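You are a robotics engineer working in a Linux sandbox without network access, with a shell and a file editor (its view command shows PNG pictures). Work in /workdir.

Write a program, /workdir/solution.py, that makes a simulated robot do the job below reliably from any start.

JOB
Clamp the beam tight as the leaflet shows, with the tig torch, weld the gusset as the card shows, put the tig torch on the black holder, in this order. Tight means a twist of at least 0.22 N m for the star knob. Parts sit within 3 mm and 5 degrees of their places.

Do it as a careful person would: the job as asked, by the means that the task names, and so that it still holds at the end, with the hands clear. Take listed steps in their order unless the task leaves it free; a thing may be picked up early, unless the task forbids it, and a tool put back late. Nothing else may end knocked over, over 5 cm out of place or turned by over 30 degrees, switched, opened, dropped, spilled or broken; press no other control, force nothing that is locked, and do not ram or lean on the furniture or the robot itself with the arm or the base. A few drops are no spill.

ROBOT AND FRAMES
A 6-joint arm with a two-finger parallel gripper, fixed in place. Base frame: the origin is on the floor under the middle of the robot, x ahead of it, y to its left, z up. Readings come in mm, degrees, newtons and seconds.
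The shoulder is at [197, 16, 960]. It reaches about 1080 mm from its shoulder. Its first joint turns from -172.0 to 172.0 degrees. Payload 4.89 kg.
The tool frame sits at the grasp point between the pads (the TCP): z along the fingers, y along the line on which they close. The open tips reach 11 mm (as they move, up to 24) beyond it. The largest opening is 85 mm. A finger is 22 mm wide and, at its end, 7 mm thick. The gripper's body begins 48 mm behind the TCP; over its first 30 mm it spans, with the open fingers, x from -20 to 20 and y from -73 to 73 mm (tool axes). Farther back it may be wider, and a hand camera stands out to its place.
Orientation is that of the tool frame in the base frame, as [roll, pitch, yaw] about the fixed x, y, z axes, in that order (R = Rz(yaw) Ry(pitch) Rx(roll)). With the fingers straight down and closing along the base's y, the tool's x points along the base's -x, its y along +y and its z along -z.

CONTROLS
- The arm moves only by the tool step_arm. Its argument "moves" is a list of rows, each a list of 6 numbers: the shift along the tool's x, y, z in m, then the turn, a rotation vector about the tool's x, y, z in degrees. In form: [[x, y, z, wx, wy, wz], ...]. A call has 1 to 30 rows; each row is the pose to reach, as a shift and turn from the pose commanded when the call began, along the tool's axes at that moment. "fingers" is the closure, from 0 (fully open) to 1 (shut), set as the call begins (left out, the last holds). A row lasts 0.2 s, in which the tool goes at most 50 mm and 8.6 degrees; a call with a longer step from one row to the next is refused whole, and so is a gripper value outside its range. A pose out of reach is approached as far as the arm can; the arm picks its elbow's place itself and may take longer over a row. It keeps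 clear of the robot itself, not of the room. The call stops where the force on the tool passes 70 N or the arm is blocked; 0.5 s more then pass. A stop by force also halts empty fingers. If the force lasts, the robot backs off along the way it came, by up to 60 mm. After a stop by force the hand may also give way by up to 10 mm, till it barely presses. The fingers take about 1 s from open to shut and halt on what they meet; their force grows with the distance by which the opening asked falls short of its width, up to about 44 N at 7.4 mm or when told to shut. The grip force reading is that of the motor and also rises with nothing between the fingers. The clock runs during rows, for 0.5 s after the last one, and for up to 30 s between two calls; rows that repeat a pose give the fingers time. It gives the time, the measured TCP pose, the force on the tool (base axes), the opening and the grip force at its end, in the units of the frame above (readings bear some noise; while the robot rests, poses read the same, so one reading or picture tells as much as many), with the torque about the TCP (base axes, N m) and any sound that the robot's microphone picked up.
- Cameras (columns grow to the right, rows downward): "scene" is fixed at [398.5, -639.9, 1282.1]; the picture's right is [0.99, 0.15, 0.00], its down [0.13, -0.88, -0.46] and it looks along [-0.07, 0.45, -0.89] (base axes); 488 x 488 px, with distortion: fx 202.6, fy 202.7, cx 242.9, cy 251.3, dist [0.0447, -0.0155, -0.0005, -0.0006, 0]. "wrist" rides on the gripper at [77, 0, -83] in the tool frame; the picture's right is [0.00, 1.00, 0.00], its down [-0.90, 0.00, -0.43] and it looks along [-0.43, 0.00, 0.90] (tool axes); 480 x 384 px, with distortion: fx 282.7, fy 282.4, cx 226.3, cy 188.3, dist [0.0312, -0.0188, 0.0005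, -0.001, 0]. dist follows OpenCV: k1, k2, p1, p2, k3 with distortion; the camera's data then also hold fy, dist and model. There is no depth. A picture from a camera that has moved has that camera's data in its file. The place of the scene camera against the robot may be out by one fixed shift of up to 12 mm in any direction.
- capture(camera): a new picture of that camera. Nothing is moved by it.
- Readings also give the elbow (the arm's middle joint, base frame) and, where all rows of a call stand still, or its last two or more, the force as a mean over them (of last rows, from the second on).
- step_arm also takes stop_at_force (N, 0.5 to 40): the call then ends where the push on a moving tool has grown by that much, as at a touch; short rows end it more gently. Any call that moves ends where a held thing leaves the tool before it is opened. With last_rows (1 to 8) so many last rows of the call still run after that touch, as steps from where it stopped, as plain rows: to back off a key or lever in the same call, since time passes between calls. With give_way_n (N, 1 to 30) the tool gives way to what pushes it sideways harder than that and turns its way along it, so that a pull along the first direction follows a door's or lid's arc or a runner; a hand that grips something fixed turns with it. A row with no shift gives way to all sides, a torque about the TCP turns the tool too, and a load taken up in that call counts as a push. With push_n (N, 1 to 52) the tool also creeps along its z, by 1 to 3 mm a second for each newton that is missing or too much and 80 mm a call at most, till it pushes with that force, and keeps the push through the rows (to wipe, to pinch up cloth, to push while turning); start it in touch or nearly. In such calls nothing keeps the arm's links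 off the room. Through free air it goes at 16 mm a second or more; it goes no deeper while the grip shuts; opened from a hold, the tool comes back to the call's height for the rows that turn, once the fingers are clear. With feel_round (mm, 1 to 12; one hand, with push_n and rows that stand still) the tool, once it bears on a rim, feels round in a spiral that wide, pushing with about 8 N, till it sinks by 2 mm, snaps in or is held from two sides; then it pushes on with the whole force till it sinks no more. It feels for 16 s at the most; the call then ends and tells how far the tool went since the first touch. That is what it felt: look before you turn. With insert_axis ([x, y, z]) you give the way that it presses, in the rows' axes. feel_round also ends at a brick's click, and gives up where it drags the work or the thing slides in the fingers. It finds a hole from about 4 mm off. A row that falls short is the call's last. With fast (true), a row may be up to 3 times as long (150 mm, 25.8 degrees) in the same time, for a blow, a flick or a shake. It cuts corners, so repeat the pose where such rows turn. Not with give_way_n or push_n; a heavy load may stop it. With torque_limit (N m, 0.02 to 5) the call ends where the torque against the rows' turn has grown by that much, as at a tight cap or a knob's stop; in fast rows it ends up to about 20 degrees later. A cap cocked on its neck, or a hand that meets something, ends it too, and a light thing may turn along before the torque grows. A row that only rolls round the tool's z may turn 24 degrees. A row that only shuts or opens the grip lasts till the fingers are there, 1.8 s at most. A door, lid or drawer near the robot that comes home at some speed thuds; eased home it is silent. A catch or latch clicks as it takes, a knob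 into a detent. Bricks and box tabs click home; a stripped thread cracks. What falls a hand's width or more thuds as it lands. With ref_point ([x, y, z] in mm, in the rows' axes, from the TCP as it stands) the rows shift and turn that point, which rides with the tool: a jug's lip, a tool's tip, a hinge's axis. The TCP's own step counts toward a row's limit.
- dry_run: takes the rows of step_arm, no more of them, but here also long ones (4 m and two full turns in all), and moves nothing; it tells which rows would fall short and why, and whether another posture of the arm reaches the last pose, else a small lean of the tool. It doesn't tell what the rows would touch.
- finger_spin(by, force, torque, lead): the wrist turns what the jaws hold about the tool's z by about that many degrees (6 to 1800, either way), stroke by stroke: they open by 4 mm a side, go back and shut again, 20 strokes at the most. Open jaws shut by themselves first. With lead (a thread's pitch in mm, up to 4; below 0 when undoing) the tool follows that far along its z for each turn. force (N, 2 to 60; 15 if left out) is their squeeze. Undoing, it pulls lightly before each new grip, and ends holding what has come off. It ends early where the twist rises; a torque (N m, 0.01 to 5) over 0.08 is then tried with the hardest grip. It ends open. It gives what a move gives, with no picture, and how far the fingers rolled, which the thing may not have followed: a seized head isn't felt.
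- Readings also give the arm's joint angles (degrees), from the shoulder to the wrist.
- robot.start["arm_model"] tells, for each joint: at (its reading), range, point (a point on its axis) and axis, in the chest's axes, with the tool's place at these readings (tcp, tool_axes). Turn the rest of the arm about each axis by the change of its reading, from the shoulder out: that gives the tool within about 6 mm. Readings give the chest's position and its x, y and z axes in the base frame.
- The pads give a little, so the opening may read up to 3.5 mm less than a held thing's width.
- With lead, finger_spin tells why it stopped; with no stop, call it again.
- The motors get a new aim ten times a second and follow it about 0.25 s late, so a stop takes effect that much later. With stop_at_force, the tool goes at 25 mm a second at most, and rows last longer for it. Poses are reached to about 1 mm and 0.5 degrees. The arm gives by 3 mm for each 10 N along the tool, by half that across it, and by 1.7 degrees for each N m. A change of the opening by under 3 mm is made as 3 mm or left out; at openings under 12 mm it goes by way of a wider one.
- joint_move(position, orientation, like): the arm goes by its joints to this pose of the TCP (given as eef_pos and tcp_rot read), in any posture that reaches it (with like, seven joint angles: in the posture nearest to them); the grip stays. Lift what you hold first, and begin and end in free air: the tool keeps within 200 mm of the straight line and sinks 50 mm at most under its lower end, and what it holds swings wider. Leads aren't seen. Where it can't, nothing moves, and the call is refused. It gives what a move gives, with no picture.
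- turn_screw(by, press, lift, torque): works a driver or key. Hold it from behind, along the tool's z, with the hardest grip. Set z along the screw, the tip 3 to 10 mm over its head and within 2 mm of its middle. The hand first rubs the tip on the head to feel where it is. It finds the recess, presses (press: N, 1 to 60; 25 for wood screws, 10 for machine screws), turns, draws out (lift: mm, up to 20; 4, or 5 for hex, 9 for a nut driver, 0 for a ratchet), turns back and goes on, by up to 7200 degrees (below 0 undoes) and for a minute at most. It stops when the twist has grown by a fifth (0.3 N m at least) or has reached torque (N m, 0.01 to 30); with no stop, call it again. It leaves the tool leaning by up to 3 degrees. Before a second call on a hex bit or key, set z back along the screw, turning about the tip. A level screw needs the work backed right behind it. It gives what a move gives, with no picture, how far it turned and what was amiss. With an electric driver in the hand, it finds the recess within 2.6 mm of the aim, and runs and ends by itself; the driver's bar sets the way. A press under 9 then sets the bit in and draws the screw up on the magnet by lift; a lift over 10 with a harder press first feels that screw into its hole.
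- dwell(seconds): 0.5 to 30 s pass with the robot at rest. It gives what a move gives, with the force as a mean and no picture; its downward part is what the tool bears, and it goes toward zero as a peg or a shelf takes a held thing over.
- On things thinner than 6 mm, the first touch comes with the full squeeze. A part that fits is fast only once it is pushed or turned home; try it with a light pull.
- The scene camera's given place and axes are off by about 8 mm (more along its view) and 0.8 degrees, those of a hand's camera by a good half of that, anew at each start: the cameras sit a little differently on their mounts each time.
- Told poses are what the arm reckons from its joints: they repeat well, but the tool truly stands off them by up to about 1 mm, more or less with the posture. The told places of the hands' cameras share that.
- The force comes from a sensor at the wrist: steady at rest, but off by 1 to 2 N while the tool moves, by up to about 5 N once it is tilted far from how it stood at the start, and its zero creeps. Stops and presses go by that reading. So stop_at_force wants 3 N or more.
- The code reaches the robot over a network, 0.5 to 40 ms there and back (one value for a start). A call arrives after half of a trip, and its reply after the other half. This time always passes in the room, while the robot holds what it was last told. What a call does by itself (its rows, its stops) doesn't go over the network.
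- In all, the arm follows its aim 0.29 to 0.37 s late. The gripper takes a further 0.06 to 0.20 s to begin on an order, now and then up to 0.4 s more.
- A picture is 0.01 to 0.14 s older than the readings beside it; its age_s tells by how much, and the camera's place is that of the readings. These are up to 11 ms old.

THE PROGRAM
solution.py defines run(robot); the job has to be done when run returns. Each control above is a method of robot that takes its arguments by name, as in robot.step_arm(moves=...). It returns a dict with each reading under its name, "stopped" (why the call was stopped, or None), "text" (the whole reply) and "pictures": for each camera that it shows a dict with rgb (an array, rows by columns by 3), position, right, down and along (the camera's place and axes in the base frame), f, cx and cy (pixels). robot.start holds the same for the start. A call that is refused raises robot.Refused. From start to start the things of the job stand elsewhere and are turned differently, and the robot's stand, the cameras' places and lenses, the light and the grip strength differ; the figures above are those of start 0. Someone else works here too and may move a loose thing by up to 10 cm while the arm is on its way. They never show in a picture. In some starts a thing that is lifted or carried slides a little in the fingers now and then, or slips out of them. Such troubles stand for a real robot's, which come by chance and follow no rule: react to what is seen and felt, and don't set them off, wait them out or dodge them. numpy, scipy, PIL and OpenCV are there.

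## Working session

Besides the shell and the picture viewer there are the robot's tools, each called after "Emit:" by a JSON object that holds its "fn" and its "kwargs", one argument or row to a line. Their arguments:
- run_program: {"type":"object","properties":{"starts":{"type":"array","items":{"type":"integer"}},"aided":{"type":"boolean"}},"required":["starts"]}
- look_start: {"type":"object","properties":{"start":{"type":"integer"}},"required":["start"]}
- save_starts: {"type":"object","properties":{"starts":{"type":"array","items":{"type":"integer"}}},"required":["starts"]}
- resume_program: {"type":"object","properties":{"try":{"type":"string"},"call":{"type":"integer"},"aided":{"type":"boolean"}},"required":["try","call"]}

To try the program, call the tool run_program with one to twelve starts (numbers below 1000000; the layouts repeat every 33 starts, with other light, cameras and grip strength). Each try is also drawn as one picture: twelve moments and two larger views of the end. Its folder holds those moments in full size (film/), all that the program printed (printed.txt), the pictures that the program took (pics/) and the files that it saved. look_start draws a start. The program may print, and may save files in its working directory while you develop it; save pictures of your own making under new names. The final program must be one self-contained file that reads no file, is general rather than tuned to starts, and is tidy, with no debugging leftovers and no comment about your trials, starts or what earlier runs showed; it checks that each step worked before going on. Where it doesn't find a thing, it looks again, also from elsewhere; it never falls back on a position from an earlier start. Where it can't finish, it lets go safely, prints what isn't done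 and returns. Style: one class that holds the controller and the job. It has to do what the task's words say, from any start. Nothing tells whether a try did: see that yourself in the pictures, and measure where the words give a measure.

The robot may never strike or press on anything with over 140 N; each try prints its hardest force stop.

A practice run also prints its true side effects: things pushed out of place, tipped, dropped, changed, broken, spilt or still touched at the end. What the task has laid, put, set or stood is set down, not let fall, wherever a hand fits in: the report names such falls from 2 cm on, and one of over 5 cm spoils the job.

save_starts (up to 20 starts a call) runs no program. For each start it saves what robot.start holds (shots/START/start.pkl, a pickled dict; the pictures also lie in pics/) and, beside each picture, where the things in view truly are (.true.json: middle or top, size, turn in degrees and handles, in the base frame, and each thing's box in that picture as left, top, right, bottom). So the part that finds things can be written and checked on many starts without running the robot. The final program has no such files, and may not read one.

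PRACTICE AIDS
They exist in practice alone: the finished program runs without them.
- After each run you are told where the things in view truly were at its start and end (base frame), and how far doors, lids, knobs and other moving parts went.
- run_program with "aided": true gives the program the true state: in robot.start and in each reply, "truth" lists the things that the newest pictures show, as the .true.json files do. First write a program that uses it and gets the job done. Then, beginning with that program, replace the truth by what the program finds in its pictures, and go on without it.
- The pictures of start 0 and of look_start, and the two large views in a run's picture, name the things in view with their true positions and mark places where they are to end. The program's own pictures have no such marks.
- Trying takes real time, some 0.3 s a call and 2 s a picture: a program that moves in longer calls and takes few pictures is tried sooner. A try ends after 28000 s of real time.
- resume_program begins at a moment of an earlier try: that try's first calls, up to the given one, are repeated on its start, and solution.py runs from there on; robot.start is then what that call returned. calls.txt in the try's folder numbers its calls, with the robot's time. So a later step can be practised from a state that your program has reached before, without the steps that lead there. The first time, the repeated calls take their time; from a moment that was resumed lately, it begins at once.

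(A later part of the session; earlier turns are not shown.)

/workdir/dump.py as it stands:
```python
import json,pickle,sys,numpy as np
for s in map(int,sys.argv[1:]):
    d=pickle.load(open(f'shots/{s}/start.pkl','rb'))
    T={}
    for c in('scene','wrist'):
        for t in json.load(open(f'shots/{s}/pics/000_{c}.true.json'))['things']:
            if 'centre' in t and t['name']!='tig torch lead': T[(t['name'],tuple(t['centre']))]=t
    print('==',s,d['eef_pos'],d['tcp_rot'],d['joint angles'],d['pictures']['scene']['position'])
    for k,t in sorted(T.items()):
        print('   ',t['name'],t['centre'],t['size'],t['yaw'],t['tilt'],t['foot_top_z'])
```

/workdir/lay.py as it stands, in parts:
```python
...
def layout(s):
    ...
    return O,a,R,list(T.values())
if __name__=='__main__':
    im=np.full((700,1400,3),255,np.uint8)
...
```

View /workdir/v/b.png

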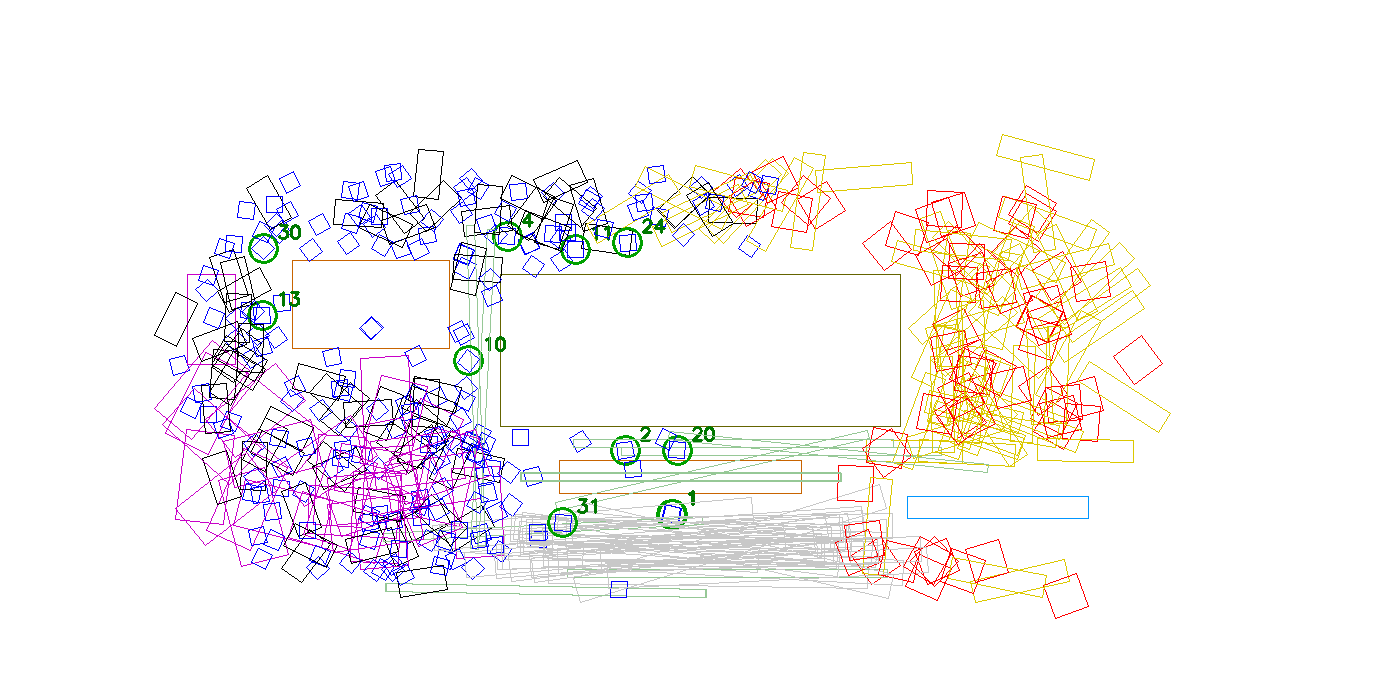

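View /workdir/v/a.png

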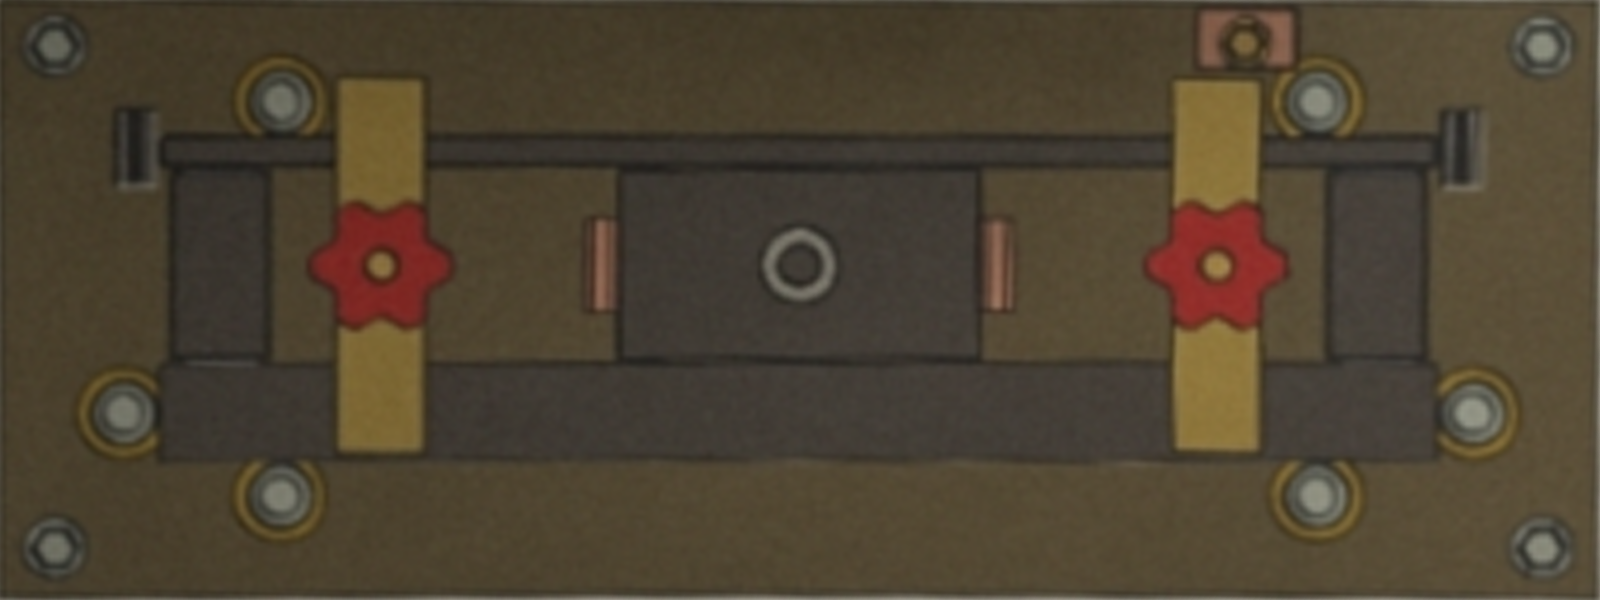

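```bash
cd /workdir
mkdir -p src && cat > src/a_geom.py <<'E'
"""Builds the short beam in its jig as the leaflet shows, welds the gusset and puts the torch back.

Lengths are in mm, angles in degrees, poses are 4x4 matrices. The jig frame has its origin in the
middle of the plate's top, x across the plate away from the robot, y along it and z up.
"""
from itertools import permutations
from types import SimpleNamespace as Record

import cv2
import numpy as np
from scipy import ndimage
from scipy.spatial.transform import Rotation

# ---------------------------------------------------------------------------------------- poses


def unit(v):
    v = np.asarray(v, float)
    return v / np.maximum(np.linalg.norm(v, axis=-1, keepdims=True), 1e-9)


def shift(x=0.0, y=0.0, z=0.0):
    pose = np.eye(4)
    pose[:3, 3] = x, y, z
    return pose


def turn(x=0.0, y=0.0, z=0.0):
    """The turn about a rotation vector."""
    pose = np.eye(4)
    pose[:3, :3] = Rotation.from_rotvec([x, y, z], degrees=True).as_matrix()
    return pose


def inv(pose):
    return np.linalg.inv(pose)


def apply(pose, points):
    return np.asarray(points, float) @ pose[:3, :3].T + pose[:3, 3]


def twist(pose):
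    """A pose as its shift and rotation vector."""
    return np.r_[pose[:3, 3], Rotation.from_matrix(pose[:3, :3]).as_rotvec(degrees=True)]


def untwist(six):
    return shift(*six[:3]) @ turn(*six[3:])


def yaw_of(pose):
    return np.degrees(np.arctan2(pose[1, 0], pose[0, 0]))


def wrap(angle, period=360.0):
    return (angle + period / 2) % period - period / 2


def flat(x, y, z, yaw=0.0):
    return shift(x, y, z) @ turn(z=yaw)


def hand(x, y, z, heading=0.0, lean=0.0):
    """A tool pose, fingers down. The camera looks toward heading; lean swings its view down."""
    return flat(x, y, z, heading) @ turn(y=180 + lean)


# --------------------------------------------------------------------------------------- shapes
# A shape is a set of convex solids (as planes) with sample points on their edges. Each sample
# holds: point, tangent, the normals of the two faces that meet there, and whether it is smooth.


def edge(a, b, n1, n2, smooth=0.0, step=2.5):
    a, b = np.asarray(a, float), np.asarray(b, float)
    count = max(1, int(round(np.linalg.norm(b - a) / step)))
    points = a + (np.arange(count)[:, None] + 0.5) / count * (b - a)
    return np.c_[points, np.tile(np.r_[unit(b - a), n1, n2, smooth], (count, 1))]


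def loft(rings, smooth=False, step=2.5):
    """The convex solid through a stack of (outline, z); the outlines run counterclockwise."""
    rings = [np.c_[np.asarray(outline, float), np.full(len(outline), z)] for outline, z in rings]
    count = len(rings[0])
    sides = [unit(np.cross(np.roll(lo, -1, 0) - lo, hi - lo)) for lo, hi in zip(rings, rings[1:])]
    faces = [np.tile([0, 0, -1.0], (count, 1)), *sides, np.tile([0, 0, 1.0], (count, 1))]
    samples = []
    for k, ring in enumerate(rings):
        for i in range(count):
            samples.append(edge(ring[i], ring[(i + 1) % count], faces[k][i], faces[k + 1][i], 0, step))
            if k < len(sides):
                samples.append(edge(ring[i], rings[k + 1][i], sides[k][i - 1], sides[k][i], smooth, step))
    planes = [np.c_[n, (n * ring).sum(1)] for n, ring in zip(sides, rings)]
    planes.append([[0, 0, -1, -rings[0][0, 2]], [0, 0, 1, rings[-1][0, 2]]])
    return Record(samples=np.vstack(samples), solids=[np.vstack(planes)], corners=[np.vstack(rings)])


def oblong(x0, x1, y0, y1):
    return [(x0, y0), (x1, y0), (x1, y1), (x0, y1)]


def circle(radius, count=24, x=0.0, y=0.0):
    angles = np.arange(count) * 2 * np.pi / count
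    return np.c_[x + radius * np.cos(angles), y + radius * np.sin(angles)]


def box(x0, x1, y0, y1, z0, z1, step=2.5):
    outline = oblong(x0, x1, y0, y1)
    return loft([(outline, z0), (outline, z1)], step=step)


def lathe(profile, x=0.0, y=0.0):
    """A convex solid of revolution from (radius, z) pairs."""
    return loft([(circle(radius, 24, x, y), z) for radius, z in profile], smooth=True)


def marking(radius, z, x=0.0, y=0.0, count=24):
    """A circle on a level face: a painted ring or the mouth of a hole."""
    ring = np.c_[circle(radius, count, x, y), np.full(count, z)]
    samples = [edge(a, b, (0, 0, 1), (0, 0, -1), step=99) for a, b in zip(ring, np.roll(ring, -1, 0))]
    return Record(samples=np.vstack(samples), solids=[], corners=[])


def join(*shapes):
    return Record(samples=np.vstack([s.samples for s in shapes]),
                  solids=[p for s in shapes for p in s.solids],
                  corners=[c for s in shapes for c in s.corners])


def placed(shape, pose):
    s, rot = shape.samples, pose[:3, :3]
    samples = np.c_[apply(pose, s[:, :3]), s[:, 3:6] @ rot.T, s[:, 6:9] @ rot.T, s[:, 9:12] @ rot.T, s[:, 12]]
    solids = [np.c_[p[:, :3] @ rot.T, p[:, 3] + p[:, :3] @ rot.T @ pose[:3, 3]] for p in shape.solids]
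    return Record(samples=samples, solids=solids, corners=[apply(pose, c) for c in shape.corners])


def hidden(points, eye, solids, grow=-0.3):
    """Which points have one of the solids between them and the eye."""
    rays = eye - points
    out = np.zeros(len(points), bool)
    for planes in solids:
        slope = rays @ planes[:, :3].T
        slope[np.abs(slope) < 1e-9] = 1e-9
        reach = (planes[:, 3] + grow - points @ planes[:, :3].T) / slope
        enter = np.where(slope < 0, reach, 0).max(1)
        leave = np.where(slope > 0, reach, 1).min(1)
        out |= np.maximum(enter, 0) < leave
    return out
E
cat > src/explore1.py <<'E'
import pickle,time
RINGS=np.array([(-50.5,130),(-50.5,-130),(50.5,130),(50.5,-130),(-29.2,169),(-29.2,-169)])
class X:
    def __init__(s,robot):
        s.robot=robot; s.last=robot.start; s.log=[]
        s.truth={}
    def tool(s):
        T=np.eye(4);T[:3,:3]=Rotation.from_euler('xyz',s.last['tcp_rot'],degrees=True).as_matrix();T[:3,3]=s.last['eef_pos'];return T
    def go(s,T,step=45,ang=8,hold=1,**kw):
        while True:
            d=twist(inv(s.tool())@T)
            n=max(1,int(np.ceil(max(np.linalg.norm(d[:3])/step,np.linalg.norm(d[3:])/ang))))
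            m=min(n,30-hold)
            rows=[(d*k/n*[.001,.001,.001,1,1,1]).tolist() for k in range(1,m+1)]
            if m==n: rows+=[rows[-1]]*hold
            s.last=o=s.robot.step_arm(moves=rows,**kw)
            if o['stopped']: print('STOP',o['stopped']); return o
            if m==n: return o
    def look(s,tag):
        o=s.robot.capture(camera='wrist')
        s.log.append(dict(tag=tag,pic=o['pictures']['wrist'],reply={k:v for k,v in s.last.items() if k not in('pictures','truth')},truth=o.get('truth')))
    def save(s):
        pickle.dump(s.log,open('log.pkl','wb'))
    def jig(s):
        tr=s.robot.start['truth']; tr=tr['things'] if isinstance(tr,dict) else tr
        tt=[t for t in tr if t['name']=='tig torch'][0]
        return flat(*tt['centre'][:2],758,tt['yaw']+90)@shift(157.3,298.2,0)
def eye(x,y,z,h=0,l=0):
    return hand(x,y,z,h,l)@shift(-77,0,83)
E
cat > src/run1.py <<'E'
def run(robot):
    a=X(robot); J=a.jig()
    a.go(J@eye(-60,0,420,0,15)); a.look('find')
    for y,h,l in((150,0,0),(150,-90,10),(150,80,0),(-150,90,10),(-150,-80,0),(-150,0,25)):
        T=J@shift(-20,y,0)@eye(0,0,0,h,l); along=T[:3,:3]@unit([-0.3,0,0.95])
        T=shift(*(-along*200))@T
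        a.go(T); print(twist(inv(T)@a.tool()).round(2)); a.look('cal')
    for i,x in enumerate((-230,-80,70)):
        ys=np.linspace(-420,500,7) if i!=1 else np.linspace(-343,423,6)[::-1]
        for y in ys:
            T=J@eye(x,y,290,0,10)
            a.go(T); print(twist(inv(T)@a.tool()).round(2)); a.look('survey')
    a.save()
E
cat src/a_geom.py src/explore1.py src/run1.py > solution.py
```

```text
(no output)
```

Emit:
{"fn": "run_program", "kwargs": {
  "starts": [2,4],
  "aided": true
}}

```text
start 2: the program ran to its end; ended at 57 s after 54 calls; force stops 0; side effects: none; picture: runs/006_start2/film.png
truly, at the start (base frame, mm): locating pin middle [634.0, -91.0, 762.0], turned -95.0 degrees; locating pin middle [745.0, 69.0, 762.0], turned 14.0 degrees; locating pin middle [768.0, 143.0, 762.0], turned -139.0 degrees; locating pin middle [532.0, 8.0, 762.0], turned 43.0 degrees; locating pin middle [867.0, -95.0, 762.0], turned 49.0 degrees; locating pin middle [652.0, -224.0, 749.0], turned -81.0 degrees; short square tube middle [578.0, -192.0, 752.0], turned -85.0 degrees; flat bar middle [625.0, -280.0, 756.0], turned -90.0 degrees; channel rib middle [674.0, 115.0, 752.0], turned -26.0 degrees; channel rib middle [678.0, -25.0, 752.0], turned 139.0 degrees; gusset middle [589.0, 118.0, 753.0], turned -104.0 degrees; clamp strap middle [673.0, -609.0, 746.0], turned -9.0 degrees; clamp strap middle [887.0, -299.0, 746.0], turned 26.0 degrees; star knob middle [541.0, -536.0, 752.0], turned -68.0 degrees; star knob middle [796.0, -643.0, 752.0], turned -167.0 degrees; tig torch middle [595.0, -597.0, 805.0], turned -90.0 degrees
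truly, at the end (base frame, mm): locating pin middle [634.0, -91.0, 762.0], turned -95.0 degrees; locating pin middle [745.0, 69.0, 762.0], turned 14.0 degrees; locating pin middle [768.0, 143.0, 762.0], turned -139.0 degrees; locating pin middle [532.0, 8.0, 762.0], turned 43.0 degrees; locating pin middle [867.0, -95.0, 762.0], turned 49.0 degrees; locating pin middle [652.0, -224.0, 749.0], turned -81.0 degrees; short square tube middle [578.0, -192.0, 752.0], turned -85.0 degrees; flat bar middle [625.0, -280.0, 756.0], turned -90.0 degrees; channel rib middle [674.0, 115.0, 752.0], turned -26.0 degrees; channel rib middle [678.0, -25.0, 752.0], turned 139.0 degrees; gusset middle [589.0, 118.0, 753.0], turned -104.0 degrees; clamp strap middle [673.0, -609.0, 746.0], turned -9.0 degrees; clamp strap middle [887.0, -299.0, 746.0], turned 26.0 degrees; star knob middle [541.0, -536.0, 752.0], turned -68.0 degrees; star knob middle [796.0, -643.0, 752.0], turned -167.0 degrees; tig torch middle [595.0, -597.0, 805.0], turned -90.0 degrees
[-0.43  0.9   0.02 -0.    0.1  -0.  ]
[ 0.2   0.2  -0.4   0.07  0.1   0.2 ]
[0.74 0.08 0.82 0.3  0.2  0.1 ]
[-0.04 -0.2   0.37  0.08 -0.3   0.1 ]
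[ 0.81  0.13  0.62 -0.   -0.3  -0.2 ]
[22.45 -5.2   4.44 -6.21 -7.7  28.42]
[-54.84  75.4   18.55  -0.64   1.36   8.15]
[-0.2   1.17  0.06  0.16  0.4   0.2 ]
[-0.03  0.03  0.29 -0.17  0.1  -0.2 ]
[-0.28  0.   -0.06  0.07  0.    0.2 ]
[ 0.59 -0.43  0.2  -0.05 -0.2  -0.3 ]
[-0.72  0.33  0.17  0.25  0.    0.3 ]
[ 0.48 -0.3  -0.33 -0.08 -0.1  -0.1 ]
[-0.17 -0.2   0.47 -0.18  0.   -0.1 ]
[ 0.23  0.2  -0.07  0.12  0.1  -0.1 ]
[ 0.44 -0.5  -0.64 -0.07  0.1   0.39]
[-0.15  0.5   0.37  0.12  0.1  -0.1 ]
[-0.2   0.1   0.67 -0.08  0.   -0.1 ]
[ 3.300e-01  1.109e+02  5.600e-01  2.200e-01 -2.000e-01 -1.000e-01]
[ 1.4811e+02  1.8680e+02  2.6820e+01  3.2000e-01 -3.0000e-01 -1.0000e-01]
[ 1.4663e+02  3.3270e+01  2.7160e+01  4.2000e-01 -5.0000e-01 -1.0000e-01]
[ 139.75 -113.37   25.85    0.6    -0.8     0.  ]
[ 31.75 -56.2    6.6    0.1   -0.6    0.  ]
[ 0.89  0.77  0.25 -0.    0.1   0.  ]
[ 0.05 -0.27  0.4   0.1   0.1  -0.  ]
[ 0.88 -0.1  -0.26 -0.2  -0.3  -0.  ]

start 4: the program ran to its end; ended at 59 s after 54 calls; force stops 0; side effects: none; picture: runs/006_start4/film.png
truly, at the start (base frame, mm): locating pin middle [647.0, 32.0, 762.0], turned 162.0 degrees; locating pin middle [970.0, 161.0, 762.0], turned -153.0 degrees; locating pin middle [916.0, -56.0, 748.0], turned 86.0 degrees; locating pin middle [764.0, 111.0, 762.0], turned 5.0 degrees; locating pin middle [973.0, -20.0, 762.0], turned 41.0 degrees; locating pin middle [724.0, 55.0, 762.0], turned -156.0 degrees; short square tube middle [614.0, -266.0, 752.0], turned -96.0 degrees; flat bar middle [675.0, -230.0, 756.0], turned -90.0 degrees; channel rib middle [942.0, -282.0, 752.0], turned 179.0 degrees; channel rib middle [797.0, 214.0, 752.0], turned 54.0 degrees; gusset middle [640.0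, -27.0, 753.0], turned 3.0 degrees; clamp strap middle [847.0, -654.0, 746.0], turned -144.0 degrees; clamp strap middle [701.0, -463.0, 746.0], turned 179.0 degrees; star knob middle [935.0, -564.0, 752.0], turned -14.0 degrees; star knob middle [791.0, -518.0, 752.0], turned -71.0 degrees; tig torch middle [645.0, -547.0, 805.0], turned -90.0 degrees
truly, at the end (base frame, mm): locating pin middle [647.0, 32.0, 762.0], turned 162.0 degrees; locating pin middle [970.0, 161.0, 762.0], turned -153.0 degrees; locating pin middle [916.0, -56.0, 748.0], turned 86.0 degrees; locating pin middle [764.0, 111.0, 762.0], turned 5.0 degrees; locating pin middle [973.0, -20.0, 762.0], turned 41.0 degrees; locating pin middle [724.0, 55.0, 762.0], turned -156.0 degrees; short square tube middle [614.0, -266.0, 752.0], turned -96.0 degrees; flat bar middle [675.0, -230.0, 756.0], turned -90.0 degrees; channel rib middle [942.0, -282.0, 752.0], turned 179.0 degrees; channel rib middle [797.0, 214.0, 752.0], turned 54.0 degrees; gusset middle [640.0, -27.0, 753.0], turned 3.0 degrees; leaflet middle [1140.0, 97.0, 873.0], turned -94.0 degrees; weld card middle [1096.0, -290.0, 851.0], turned -90.0 degrees
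[-0.03  0.5  -1.28 -0.1   0.4   0.2 ]
[ 0.29  0.1   0.22 -0.25  0.   -0.3 ]
[ 0.92 -0.66  0.52 -0.2  -0.1  -0.  ]
[ 0.1   0.5  -0.42 -0.13 -0.1   0.2 ]
[ 0.95  0.46 -0.08 -0.2   0.   -0.2 ]
[ 30.46  -7.1    4.53  -8.37 -10.76  38.8 ]
[-46.6   67.3   16.75  -0.62   0.8    9.93]
[-0.17 -0.73  0.47 -0.1   0.2   0.  ]
[-0.14 -0.07 -0.24  0.28 -0.1   0.1 ]
[ 0.47  0.6  -0.84 -0.3  -0.3  -0.  ]
[ 0.39 -0.33  0.77 -0.1   0.1   0.  ]
[ 0.17 -0.07 -0.28  0.28  0.1   0.1 ]
[-0.09  0.   -0.53 -0.2  -0.    0.  ]
[-0.41  0.5   0.12  0.1  -0.2   0.  ]
[-0.08 -0.1  -0.02  0.1  -0.2   0.  ]
[-0.03  0.    0.29 -0.38  0.1  -0.1 ]
[-0.7   1.4  -0.54  0.4   0.2  -0.  ]
[ 0.18 -0.9   0.22 -0.18  0.   -0.1 ]
[ 2.050e+00  1.344e+02  1.160e+00  2.200e-01 -2.000e-01 -1.000e-01]
[ 1.4948e+02  2.0940e+02  2.7670e+01  3.2000e-01 -3.0000e-01 -1.0000e-01]
[ 1.4784e+02  5.5970e+01  2.7780e+01  3.2000e-01 -7.0000e-01 -1.0000e-01]
[ 1.4425e+02 -9.3470e+01  2.7960e+01  5.2000e-01 -7.0000e-01 -1.0000e-01]
[ 1.1496e+02 -1.9290e+02  2.2490e+01  6.2000e-01 -9.0000e-01 -9.0000e-02]
[ 4.3350e+01 -1.2633e+02  7.6300e+00  2.2000e-01 -6.0000e-01 -1.0000e-01]
[ 2.6080e+01 -1.5837e+02  5.4000e+00  2.2000e-01 -8.0000e-01 -1.0000e-01]
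[ 2.299e+01 -2.563e+02  5.060e+00  1.000e-01 -1.100e+00  0.000e+00]
```

```bash
cd /workdir; ls runs runs/*start2
```

```text
runs:
002_start1
004_start1
005_start1
006_start2
006_start4

runs/006_start2:
calls.txt
film
film.png
log.pkl
pics
printed.txt
solution.py
```

```bash
cd /workdir && python3 -c "
import pickle
L=pickle.load(open('runs/006_start4/log.pkl','rb'))
for i in (5,6,7,18,19,20,26):
    r=L[i]['reply']; print(i,r['text'].replace('\n',' | ')[:900]);print()
print(L[3]['truth'][:2] if isinstance(L[3]['truth'],list) else L[3]['truth'])
"
```

```text
5 t: 21.1 | eef_pos: [785.5, -414.3, 865.8] | tcp_rot: [179.8, 0.0, 100.2] | wrist_force: [0.2, 0.2, 0.5] | wrist_torque: [-0.03, 0.01, -0.01] | width: 85.1 | grip_force: 0.0 | joint angles: [-39.0, 54.3, 0.0, 50.6, 105.0, 89.9, 40.8] | elbow: [332.0, -212.1, 1208.0] | joints allow a turn about the tool's z of: [130.0, -210.0] | chest position: [0.1, -0.0, 960.1] | chest axes: [[1.0, 0.0, 0.0], [0.0, 1.0, 0.0], [0.0, 0.0, 1.0]]

6 t: 23.0 | eef_pos: [813.5, -405.9, 857.3] | tcp_rot: [-175.3, -12.1, 139.6] | wrist_force: [-0.3, 0.2, 0.0] | wrist_torque: [-0.05, -0.05, -0.01] | width: 85.1 | grip_force: 0.1 | joint angles: [-36.2, 77.8, 0.0, 2.6, 68.1, 93.8, 4.1] | elbow: [399.1, -240.1, 1050.1] | out of reach, approached as far as the arm can: row 6 (row 6: joint 3 at its end (1 is at the shoulder); short by 3.0 mm and 3.0 degrees) | joints allow a turn about the tool's z of: [170.0, -170.0] | chest position: [0.1, -0.0, 960.1] | chest axes: [[1.0, 0.0, 0.0], [0.0, 1.0, 0.0], [0.0, 0.0, 1.0]]

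7 t: 26.0 | eef_pos: [676.7, -601.5, 928.3] | tcp_rot: [-178.8, -10.7, 169.9] | wrist_force: [-0.1, -0.4, 0.7] | wrist_torque: [0.02, -0.06, -0.02] | width: 85.1 | grip_force: 0.1 | joint angles: [-51.0, 73.3, 0.0, 2.4, 68.4, 97.9, -40.5] | elbow: [321.9, -312.0, 1082.2] | out of reach, approached as far as the arm can: row 7 (row 7: joint 3 at its end (1 is at the shoulder); short by 42.0 mm and 5.0 degrees) | joints allow a turn about the tool's z of: [210.0, -130.0] | chest position: [0.1, -0.0, 960.1] | chest axes: [[1.0, 0.0, 0.0], [0.0, 1.0, 0.0], [0.0, 0.0, 1.0]]

18 t: 46.8 | eef_pos: [783.5, -439.5, 952.7] | tcp_rot: [179.8, -10.0, -179.9] | wrist_force: [-0.1, 0.2, 0.5] | wrist_torque: [-0.03, -0.04, -0.01] | width: 85.1 | grip_force: 0.1 | joint angles: [-38.6, 66.2, 0.0, 12.9, 71.2, 96.1, -38.3] | elbow: [368.1, -237.1, 1130.9] | joints allow a turn about the tool's z of: [210.0, -130.0] | chest position: [0.1, -0.0, 960.1] | chest axes: [[1.0, -0.0001, 0.0], [0.0001, 1.0, 0.0], [0.0, 0.0, 1.0]]

19 t: 48.6 | eef_pos: [781.5, -457.4, 952.1] | tcp_rot: [-179.8, -9.8, -179.9] | wrist_force: [-0.2, 0.2, 1.0] | wrist_torque: [-0.05, -0.08, 0.0] | width: 85.1 | grip_force: 0.1 | joint angles: [-39.6, 70.7, 0.0, 4.0, 67.3, 96.4, -39.2] | elbow: [374.0, -250.1, 1100.1] | out of reach, approached as far as the arm can: row 1 (row 1: joint 3 at its end (1 is at the shoulder); short by 20.0 mm and 0.0 degrees) | joints allow a turn about the tool's z of: [210.0, -130.0] | chest position: [0.1, -0.0, 960.1] | chest axes: [[1.0, 0.0, 0.0], [0.0, 1.0, 0.0], [0.0, 0.0, 1.0]]

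20 t: 49.5 | eef_pos: [781.7, -459.4, 951.6] | tcp_rot: [-179.7, -9.7, -179.9] | wrist_force: [-0.5, 0.2, 0.8] | wrist_torque: [-0.05, -0.09, -0.01] | width: 85.1 | grip_force: 0.1 | joint angles: [-39.7, 72.1, 0.0, 1.3, 66.1, 96.4, -39.3] | elbow: [375.9, -253.0, 1090.9] | out of reach, approached as far as the arm can: row 1 (row 1: joint 3 at its end (1 is at the shoulder); short by 42.0 mm and 0.0 degrees) | joints allow a turn about the tool's z of: [210.0, -130.0] | chest position: [0.1, -0.0, 960.1] | chest axes: [[1.0, 0.0, 0.0], [0.0, 1.0, 0.0], [0.0, 0.0, 1.0]]

26 t: 58.9 | eef_pos: [910.2, -5.1, 951.9] | tcp_rot: [-179.9, -8.9, -180.0] | wrist_force: [-0.1, -0.1, 0.3] | wrist_torque: [0.0, -0.05, -0.03] | width: 85.1 | grip_force: 0.1 | joint angles: [-9.0, 70.7, 0.0, 3.6, 65.6, 91.5, -8.9] | elbow: [457.1, -56.1, 1100.0] | out of reach, approached as far as the arm can: row 2 (row 2: joint 3 at its end (1 is at the shoulder); short by 34.0 mm and 0.0 degrees) | joints allow a turn about the tool's z of: [180.0, -160.0] | chest position: [0.1, -0.0, 960.1] | chest axes: [[1.0, 0.0001, 0.0], [-0.0001, 1.0, 0.0], [0.0, 0.0, 1.0]]

[{'name': 'locating pin', 'centre': [647.0, 32.0, 762.0], 'size': [16.0, 16.0, 45.0], 'yaw': 162.0, 'tilt': 0, 'foot_top_z': [740.0, 785.0]}, {'name': 'locating pin', 'centre': [970.0, 161.0, 762.0], 'size': [16.0, 16.0, 45.0], 'yaw': -153.0, 'tilt': 0, 'foot_top_z': [740.0, 785.0]}]
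```

```bash
cd /workdir && cat > ik0.py <<'E'
import pickle,numpy as np
exec(open('src/a_geom.py').read())
from lay import layout
d=pickle.load(open('shots/1/start.pkl','rb'));m=d['arm_model']
print(m)
def fk(q,m=m):
    T=np.eye(4)
    for i in range(7):
        if i==2: continue
        p=np.array(m['point'][i]);a=np.array(m['axis'][i])
        T=T@shift(*p)@turn(*(unit(a)*(q[i]-m['at'][i])))@shift(*-p)
    H=np.eye(4);H[:3,:3]=np.array(m['tool_axes']).T;H[:3,3]=m['tcp']
    return shift(0,0,960)@T@H
L=pickle.load(open('runs/006_start4/log.pkl','rb'))
for i in (1,2,3,5,6,20):
    r=L[i]['reply'];T=fk(r['joint angles']);print((T[:3,3]-r['eef_pos']).round(1),Rotation.from_matrix(T[:3,:3]).as_euler('xyz',degrees=True).round(1),r['tcp_rot'])
for s in range(33):
    O,a,R,T=layout(s)
    rr=lambda p:np.hypot(p[0]-60,p[1])
    out=[]
    for t in T:
        c=t['centre'];r=rr(c)
        if r>895: out.append(f"{t['name'][-5:].strip()}:{r:.0f}"+(f"/{abs(wrap(t['yaw']+90-np.degrees(np.arctan2(c[1],c[0]-60)),180)):.0f}" if t['name'] in('clamp strap','channel rib') else '')+('L' if t['tilt'] else ''))
    print(s,'holes',int(max(rr(O+R@p) for p in[(50.5,130),(50.5,-130),(-29,169),(-29,-169)])),'rib',int(rr(O+R@[8.5,-145])),'torch',int(rr(O+R@[-157,-298])),'min',int(min(rr(t['centre']) for t in T)),out)
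E
python3 ik0.py
```

```text
{'at': [-12.17, 9.52, 0.0, 89.73, 99.31, 89.95, -12.17], 'range': [[-170.0, 170.0], [-95.0, 112.0], [0.0, 0.0], [2.0, 164.0], [-66.0, 273.0], [-170.0, 170.0], [-175.0, 175.0]], 'point': [[60.0, 0.0, 0.0], [89.1, 134.9, 0.0], [89.1, 134.9, 0.0], [130.2, -8.0, 419.2], [508.4, -89.5, 356.1], [535.1, 34.6, 356.1], [633.0, 13.6, 256.2]], 'axis': [[0.0, 0.0, 1.0], [0.2108, 0.9775, 0.0], [0.0, 0.0, 0.0], [0.2108, 0.9775, 0.0], [-0.2108, -0.9775, 0.0], [-0.9775, 0.2108, -0.001], [0.0012, 0.0006, -1.0]], 'slides': [False, False, False, False, False, False, False], 'tcp': [633.2, 13.7, 114.2], 'tool_axes': [[-1.0, -0.0001, -0.0012], [-0.0001, 1.0, 0.0006], [0.0012, 0.0006, -1.0]]}
[-0.2  0.5  0.3] [179.9  -0.4 179.8] [179.9, -0.4, 179.8]
[ 0.4 -0.   0. ] [179.6 -10.   90.3] [179.7, -10.0, 90.3]
[-0.   0.3 -0.5] [ 179.8    0.  -100. ] [179.8, 0.1, -100.0]
[-0.2 -0.  -0.5] [179.9   0.  100.2] [179.8, 0.0, 100.2]
[0.7 0.1 0.6] [-175.3  -12.   139.6] [-175.3, -12.1, 139.6]
[-0.3 -0.4 -0.3] [-179.7   -9.7  180. ] [-179.7, -9.7, -179.9]
0 holes 661 rib 637 torch 641 min 314 []
1 holes 812 rib 780 torch 730 min 454 ['knob:901', 'knob:902']
2 holes 857 rib 829 torch 801 min 472 ['knob:977']
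3 holes 735 rib 674 torch 557 min 473 []
4 holes 878 rib 847 torch 800 min 580 ['g pin:924', 'g pin:913', 'l rib:926/73', 'strap:1023/14', 'knob:1041', 'knob:896']
5 holes 887 rib 852 torch 776 min 627 ['g pin:915', 'g pin:903', 'g pin:922', 'g pin:931', 'g pin:918', 'l rib:924/2', 'strap:966/43', 'knob:967']
6 holes 814 rib 787 torch 769 min 484 ['knob:1006']
7 holes 677 rib 649 torch 628 min 320 []
8 holes 812 rib 778 torch 715 min 509 ['g pin:895']
9 holes 705 rib 666 torch 568 min 457 []
10 holes 772 rib 733 torch 630 min 510 ['g pin:915']
11 holes 812 rib 780 torch 730 min 528 ['strap:938/62', 'knob:981']
12 holes 828 rib 790 torch 691 min 570 ['l rib:908/13', 'strap:898/27']
13 holes 854 rib 819 torch 746 min 575 ['g pin:933', 'strap:928/82', 'knob:948', 'knob:928']
14 holes 814 rib 787 torch 769 min 451 ['knob:917']
15 holes 807 rib 773 torch 706 min 512 ['knob:929', 'knob:898']
16 holes 741 rib 711 torch 678 min 438 []
17 holes 864 rib 844 torch 864 min 434 ['strap:913/83', 'knob:991']
18 holes 638 rib 603 torch 537 min 392 []
19 holes 746 rib 718 torch 698 min 425 []
20 holes 766 rib 736 torch 694 min 440 ['strap:904/18']
21 holes 871 rib 832 torch 720 min 608 ['g pin:925', 'g pin:956', 'l rib:1004/66', 'knob:966']
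22 holes 825 rib 789 torch 707 min 562 ['g pin:951', 'strap:937/89']
23 holes 843 rib 808 torch 725 min 559 ['g pin:938', 'g pin:932', 'strap:954/15']
24 holes 696 rib 662 torch 597 min 410 []
25 holes 859 rib 825 torch 755 min 590 ['g pin:944', 'g pin:952', 'strap:953/58']
26 holes 833 rib 803 torch 765 min 498 ['strap:914/15', 'strap:993/7', 'knob:920']
27 holes 843 rib 808 torch 725 min 568 ['g pin:941', 'knob:966']
28 holes 760 rib 726 torch 667 min 469 []
29 holes 697 rib 620 torch 497 min 406 []
30 holes 878 rib 847 torch 800 min 575 ['strap:1026/62', 'knob:978']
31 holes 913 rib 883 torch 843 min 535 ['strap:1027/63', 'strap:1000/12', 'knob:929']
32 holes 705 rib 666 torch 568 min 437 []
```

```bash
cd /workdir
cat shots/5/pics/000_scene.json; cat > src/run2.py <<'E'
def run(robot):
    a=X(robot); J=a.jig()
    sc=robot.start['pictures']['scene']; al=np.array(sc['along']); h=np.degrees(np.arctan2(al[1],al[0]))
    p=sc['position']+unit([al[0],al[1],0])*230+[0,0,-110]
    def sl(tag):
        o=robot.capture(camera='scene'); a.log.append(dict(tag=tag,pic=o['pictures']['scene'],reply={k:v for k,v in a.last.items() if k not in('pictures','truth')}))
    a.go(hand(*p,h+90)); sl('side')
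    a.go(hand(*p,h+180)); sl('front')
    for f in (0.5,0.75,1):
        a.go(a.tool(),fingers=f,hold=6); sl('front'); print(f,a.last['width'])
    a.go(hand(*p,h+90)); sl('side')
    a.go(J@hand(-190,250,200,0),fingers=0)
    for f in (0,.1,.2,.3,.4,.5,.6,.7,.8,.9,1):
        a.go(J@hand(-190,400,120,0),fingers=f,hold=6); a.look('finger'); print(f,a.last['width'],a.last['grip_force'],twist(inv(J@hand(-190,400,120,0))@a.tool()).round(2))
    for f in (1,.8,.6,.4,0):
        a.go(J@hand(-45,0,60,90),fingers=f,hold=5)
        a.go(J@hand(-45,0,30,90)); 
        o=robot.step_arm(moves=[[0,0,.0008*k,0,0,0] for k in range(1,31)],stop_at_force=3); a.last=o
        print(o['text'].replace('\n',' | ')[:420])
        o=robot.step_arm(moves=[[0,0,0,0,0,0]]*3); a.last=o;print(o['width'],o['eef_pos'],o['wrist_force'])
        o=robot.step_arm(moves=[[0,0,0.002,0,0,0]]*3); a.last=o;print(o['width'],o['eef_pos'],o['wrist_force'])
        a.go(J@hand(-45,0,60,90))
    a.save()
E
cat src/a_geom.py src/explore1.py src/run2.py > solution.py; python3 dump.py 5 | cut -c1-70 | head -20
```

```text
{"position": [68.4, 489.9, 1301.4], "right": [-0.4818, -0.8763, 0.0], "down": [-0.3097, 0.1703, -0.9355], "along": [0.8197, -0.4507, -0.3534], "f": 226.2, "cx": 242.9, "cy": 251.3, "fy": 226.3, "dist": [0.0447, -0.0155, -0.0005, -0.0006, 0], "model": "radial", "age_s": 0.027}== 5 [430.0, 182.8, 1099.1] [-180.0, 0.0, -180.0] [7.3, -13.7, 0.0, 10
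    channel rib [698.0, 172.0, 752.0] [25.0, 48.0, 25.0] -11.0 0 [740.
    channel rib [926.0, 322.0, 752.0] [25.0, 48.0, 25.0] 108.0 0 [740.
    clamp strap [942.0, -395.0, 746.0] [22.0, 96.0, 12.0] 109.0 0 [740
    flat bar [725.0, -130.0, 756.0] [320.0, 8.0, 25.0] -90.0 0 [744.0,
    gusset [685.0, 298.0, 753.0] [90.0, 48.0, 26.0] 15.0 0 [740.0, 766
    locating pin [765.0, 113.0, 762.0] [16.0, 16.0, 45.0] 23.0 0 [740.
    locating pin [956.0, -198.0, 762.0] [16.0, 16.0, 45.0] 146.0 0 [74
    locating pin [959.0, 203.0, 762.0] [16.0, 16.0, 45.0] 35.0 0 [740.
    locating pin [963.0, -9.0, 762.0] [16.0, 16.0, 45.0] -35.0 0 [740.
    locating pin [967.0, 124.0, 762.0] [16.0, 16.0, 45.0] 9.0 0 [740.0
    locating pin [985.0, -108.0, 762.0] [16.0, 16.0, 45.0] 79.0 0 [740
    short square tube [663.0, -175.0, 752.0] [320.0, 25.0, 25.0] -92.0
    star knob [786.0, -408.0, 752.0] [35.0, 35.0, 25.0] -57.0 0 [740.0
    star knob [1009.0, -187.0, 752.0] [35.0, 35.0, 25.0] -140.0 0 [740
    tig torch [695.0, -447.0, 805.0] [181.0, 22.0, 91.0] -90.0 0 [760.
```

Emit:
{"fn": "run_program", "kwargs": {
  "starts": [5],
  "aided": true
}}

```text
start 5: the program ran to its end; ended at 100 s after 65 calls; force stops 0; side effects: none; picture: runs/007_start5/film.png
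truly, at the start (base frame, mm): locating pin middle [967.0, 124.0, 762.0], turned 9.0 degrees; locating pin middle [963.0, -9.0, 762.0], turned -35.0 degrees; locating pin middle [959.0, 203.0, 762.0], turned 35.0 degrees; locating pin middle [765.0, 113.0, 762.0], turned 23.0 degrees; locating pin middle [985.0, -108.0, 762.0], turned 79.0 degrees; locating pin middle [956.0, -198.0, 762.0], turned 146.0 degrees; short square tube middle [663.0, -175.0, 752.0], turned -92.0 degrees; flat bar middle [725.0, -130.0, 756.0], turned -90.0 degrees; channel rib middle [926.0, 322.0, 752.0], turned 108.0 degrees; channel rib middle [698.0, 172.0, 752.0], turned -11.0 degrees; gusset middle [685.0, 298.0, 753.0], turned 15.0 degrees; clamp strap middle [942.0, -395.0, 746.0], turned 109.0 degrees; star knob middle [786.0, -408.0, 752.0], turned -57.0 degrees; star knob middle [1009.0, -187.0, 752.0], turned -140.0 degrees; tig torch middle [695.0, -447.0, 805.0], turned -90.0 degrees; black holder top [695.0, -445.0, 760.0], turned 90.0 degrees
truly, at the end (base frame, mm): locating pin middle [967.0, 124.0, 762.0], turned 9.0 degrees; locating pin middle [963.0, -9.0, 762.0], turned -35.0 degrees; locating pin middle [959.0, 203.0, 762.0], turned 35.0 degrees; locating pin middle [765.0, 113.0, 762.0], turned 23.0 degrees; locating pin middle [985.0, -108.0, 762.0], turned 79.0 degrees; locating pin middle [956.0, -198.0, 762.0], turned 146.0 degrees; short square tube middle [663.0, -175.0, 752.0], turned -92.0 degrees; flat bar middle [725.0, -130.0, 756.0], turned -90.0 degrees; channel rib middle [926.0, 322.0, 752.0], turned 108.0 degrees; channel rib middle [698.0, 172.0, 752.0], turned -11.0 degrees; gusset middle [685.0, 298.0, 753.0], turned 15.0 degrees;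 clamp strap middle [942.0, -395.0, 746.0], turned 109.0 degrees; star knob middle [786.0, -408.0, 752.0], turned -57.0 degrees; star knob middle [1009.0, -187.0, 752.0], turned -140.0 degrees; tig torch middle [695.0, -447.0, 805.0], turned -90.0 degrees; black holder top [695.0, -445.0, 760.0], turned 90.0 degrees
[-179.8, -0.1, -90.0] | wrist_force: [-0.3, -0.2, 1.0] | wrist_torque: [0.01, -0.05, 0.01] | width: 0.0 | grip_force: 30.1 | joint angles: [-21.3, 49.2, 0.0, 74.0, 123.3, 90.0, -111.3] | elbow: [361.8, -110.2, 1238.0] | joints allow a turn about the tool's z of: [280.0, -60.0] | chest position: [-0.1, 0.0, 959.9] | chest axes: [[1.0, 0.0, 0.0], [0.0, 1.0, 0.0], [0.
0.0 [807.9, -148.0, 781.8] [-0.2, -0.1, 0.4]
0.0 [807.9, -148.0, 781.8] [-1.4, 0.3, 4.3]
t: 62.8 | eef_pos: [807.4, -148.5, 782.0] | tcp_rot: [180.0, 0.0, -90.0] | wrist_force: [-0.1, -0.4, 0.9] | wrist_torque: [0.04, 0.01, 0.02] | width: 16.8 | grip_force: 0.1 | joint angles: [-21.4, 49.2, 0.0, 73.9, 123.1, 90.0, -111.3] | elbow: [361.9, -111.0, 1237.9] | joints allow a turn about the tool's z of: [280.0, -60.0] | chest position: [-0.1, 0.0, 959.9] | chest axes: [[1.0, 0.0, 0.0], [0.0, 1.0, 0.0], [0.0, 
16.8 [807.5, -148.5, 782.0] [0.1, -0.1, 0.5]
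16.8 [807.4, -148.7, 782.0] [0.2, 1.7, 4.2]
t: 72.6 | eef_pos: [807.5, -148.2, 781.0] | tcp_rot: [-180.0, 0.0, -90.0] | wrist_force: [0.3, 0.2, 0.7] | wrist_torque: [-0.03, 0.05, 0.03] | width: 33.9 | grip_force: 0.1 | joint angles: [-21.4, 49.3, 0.0, 73.9, 123.2, 90.0, -111.3] | elbow: [361.8, -111.1, 1237.0] | joints allow a turn about the tool's z of: [280.0, -60.0] | chest position: [-0.1, 0.0, 959.9] | chest axes: [[1.0, 0.0, 0.0], [0.0, 1.0, 0.0], [0.0, 
33.9 [807.5, -148.2, 781.0] [0.3, 0.4, 0.3]
33.9 [807.6, -148.2, 780.9] [-0.5, 0.5, 4.1]
t: 83.0 | eef_pos: [807.7, -148.7, 778.7] | tcp_rot: [-180.0, 0.0, -90.0] | wrist_force: [0.2, -0.4, 0.9] | wrist_torque: [0.05, 0.04, 0.0] | width: 50.8 | grip_force: 0.1 | joint angles: [-21.4, 49.5, 0.0, 73.9, 123.3, 90.0, -111.3] | elbow: [363.1, -111.1, 1236.1] | joints allow a turn about the tool's z of: [280.0, -60.0] | chest position: [-0.1, 0.0, 959.9] | chest axes: [[1.0, 0.0, 0.0], [0.0, 1.0, 0.0], [0.0, 0
50.8 [807.8, -148.7, 778.7] [0.2, -0.2, 0.5]
51.1 [807.7, -148.6, 778.6] [0.4, -0.2, 4.2]
t: 96.1 | eef_pos: [807.7, -148.4, 768.5] | tcp_rot: [-179.6, 0.0, -90.0] | wrist_force: [-0.4, -0.1, 1.1] | wrist_torque: [0.03, 0.0, 0.03] | width: 84.7 | grip_force: 0.2 | joint angles: [-21.4, 50.2, 0.0, 74.4, 124.9, 89.9, -111.4] | elbow: [366.0, -112.0, 1232.0] | joints allow a turn about the tool's z of: [280.0, -60.0] | chest position: [-0.1, 0.0, 959.9] | chest axes: [[1.0, 0.0, 0.0], [0.0, 1.0, 0.0], [0.0, 
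84.7 [807.8, -148.3, 768.5] [-0.3, -0.4, 1.0]
85.0 [808.0, -148.3, 768.0] [-0.1, 0.0, 3.4]
```

```bash
cd /workdir && head -16 runs/007_start5/printed.txt | cut -c1-150; grep -n -i "stop\|touch" runs/007_start5/printed.txt | cut -c1-60 | head -3; cat > m2.py <<'E'
import pickle,numpy as np,cv2
exec(open('src/a_geom.py').read())
L=pickle.load(open('runs/007_start5/log.pkl','rb'))
def tool(r):
    T=np.eye(4);T[:3,:3]=Rotation.from_euler('xyz',r['tcp_rot'],degrees=True).as_matrix();T[:3,3]=r['eef_pos'];return T
def warp(e,P):
    p=e['pic'];P=apply(tool(e['reply']),P)
    q=(P-p['position'])@np.array([p['right'],p['down'],p['along']]).T
    K=np.array([[p['f'],0,p['cx']],[0,p['fy'],p['cy']],[0,0,1]])
    uv=cv2.projectPoints(q.reshape(-1,3),np.zeros(3),np.zeros(3),K,p['dist'])[0].reshape(*P.shape[:2],2).astype('f4')
    return cv2.remap(p['rgb'][...,::-1],uv[...,0],uv[...,1],cv2.INTER_CUBIC)
def grid(im,a0,b0,s,st):
    im=np.clip(255*(im/255.)**0.6,0,255).astype('u1').copy()
    for a in range(-400,400,st):
        x=int((a-a0)*s);y=int((a-b0)*s)
        cv2.line(im,(x,0),(x,5000),(0,255,0) if a==0 else (0,140,0),1);cv2.line(im,(0,y),(5000,y),(0,255,0) if a==0 else (0,140,0),1)
        cv2.putText(im,str(a),(x+2,10),0,.35,(0,0,255));cv2.putText(im,str(a),(2,y-2),0,.35,(0,0,255))
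    return im
if __name__=='__main__':
    s=2
    A,B=np.meshgrid(np.arange(-160,160,1/s),np.arange(-310,40,1/s))
    o=[grid(warp(L[0],np.stack([A,A*0,B],-1)),-160,-310,s,40)]+[grid(warp(L[i],np.stack([A*0,A,B],-1)),-160,-310,s,40) for i in(1,3)]
    s=5.0
    A,B=np.meshgrid(np.arange(0,96,1/s),np.arange(-60,30,1/s))
    o2=[grid(warp(L[i],np.stack([A*0+11,A,B],-1)),0,-60,s,10) for i in(6,11,13,15)]
    cv2.imwrite('v/a.png',np.vstack([np.hstack(o),np.hstack(o2)]))
E
python3 m2.py
```

```text
0.5 42.3
0.75 21.7
1 0.0
0 84.7 0.1 [ 0.5  0.7  1.1  0.1  0.2 -0. ]
0.1 76.6 0.1 [-0.6  0.2 -0.1  0.1  0.2 -0. ]
0.2 67.9 0.0 [ 0.1 -0.7 -0.1 -0.2 -0.3 -0. ]
0.3 59.8 0.1 [ 0.  -0.7 -0.1  0.2 -0.1  0. ]
0.4 50.8 0.1 [ 0.5  0.9 -0.2  0.2  0.   0. ]
0.5 42.7 0.0 [-0.6  0.  -0.1 -0.4  0.1  0. ]
0.6 33.9 0.1 [ 0.1 -0.4  0.   0.2 -0.1  0. ]
0.7 25.9 0.0 [ 0.3  0.6 -0.2  0.2 -0.1  0. ]
0.8 16.8 0.0 [-0.5 -0.2 -0.3 -0.4  0.1  0. ]
0.9 8.0 0.1 [ 0.4  0.3  0.8  0.2 -0.1  0. ]
1 0.0 29.9 [-0.4 -0.1 -0.2  0.2 -0.1  0. ]
t: 53.2 | eef_pos: [807.9, -148.0, 781.8] | tcp_rot: [-179.8, -0.1, -90.0] | wrist_force: [-0.3, -0.2, 1.0] | wrist_torque: [0.01, -0.05, 0.01] | widt
0.0 [807.9, -148.0, 781.8] [-0.2, -0.1, 0.4]
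```

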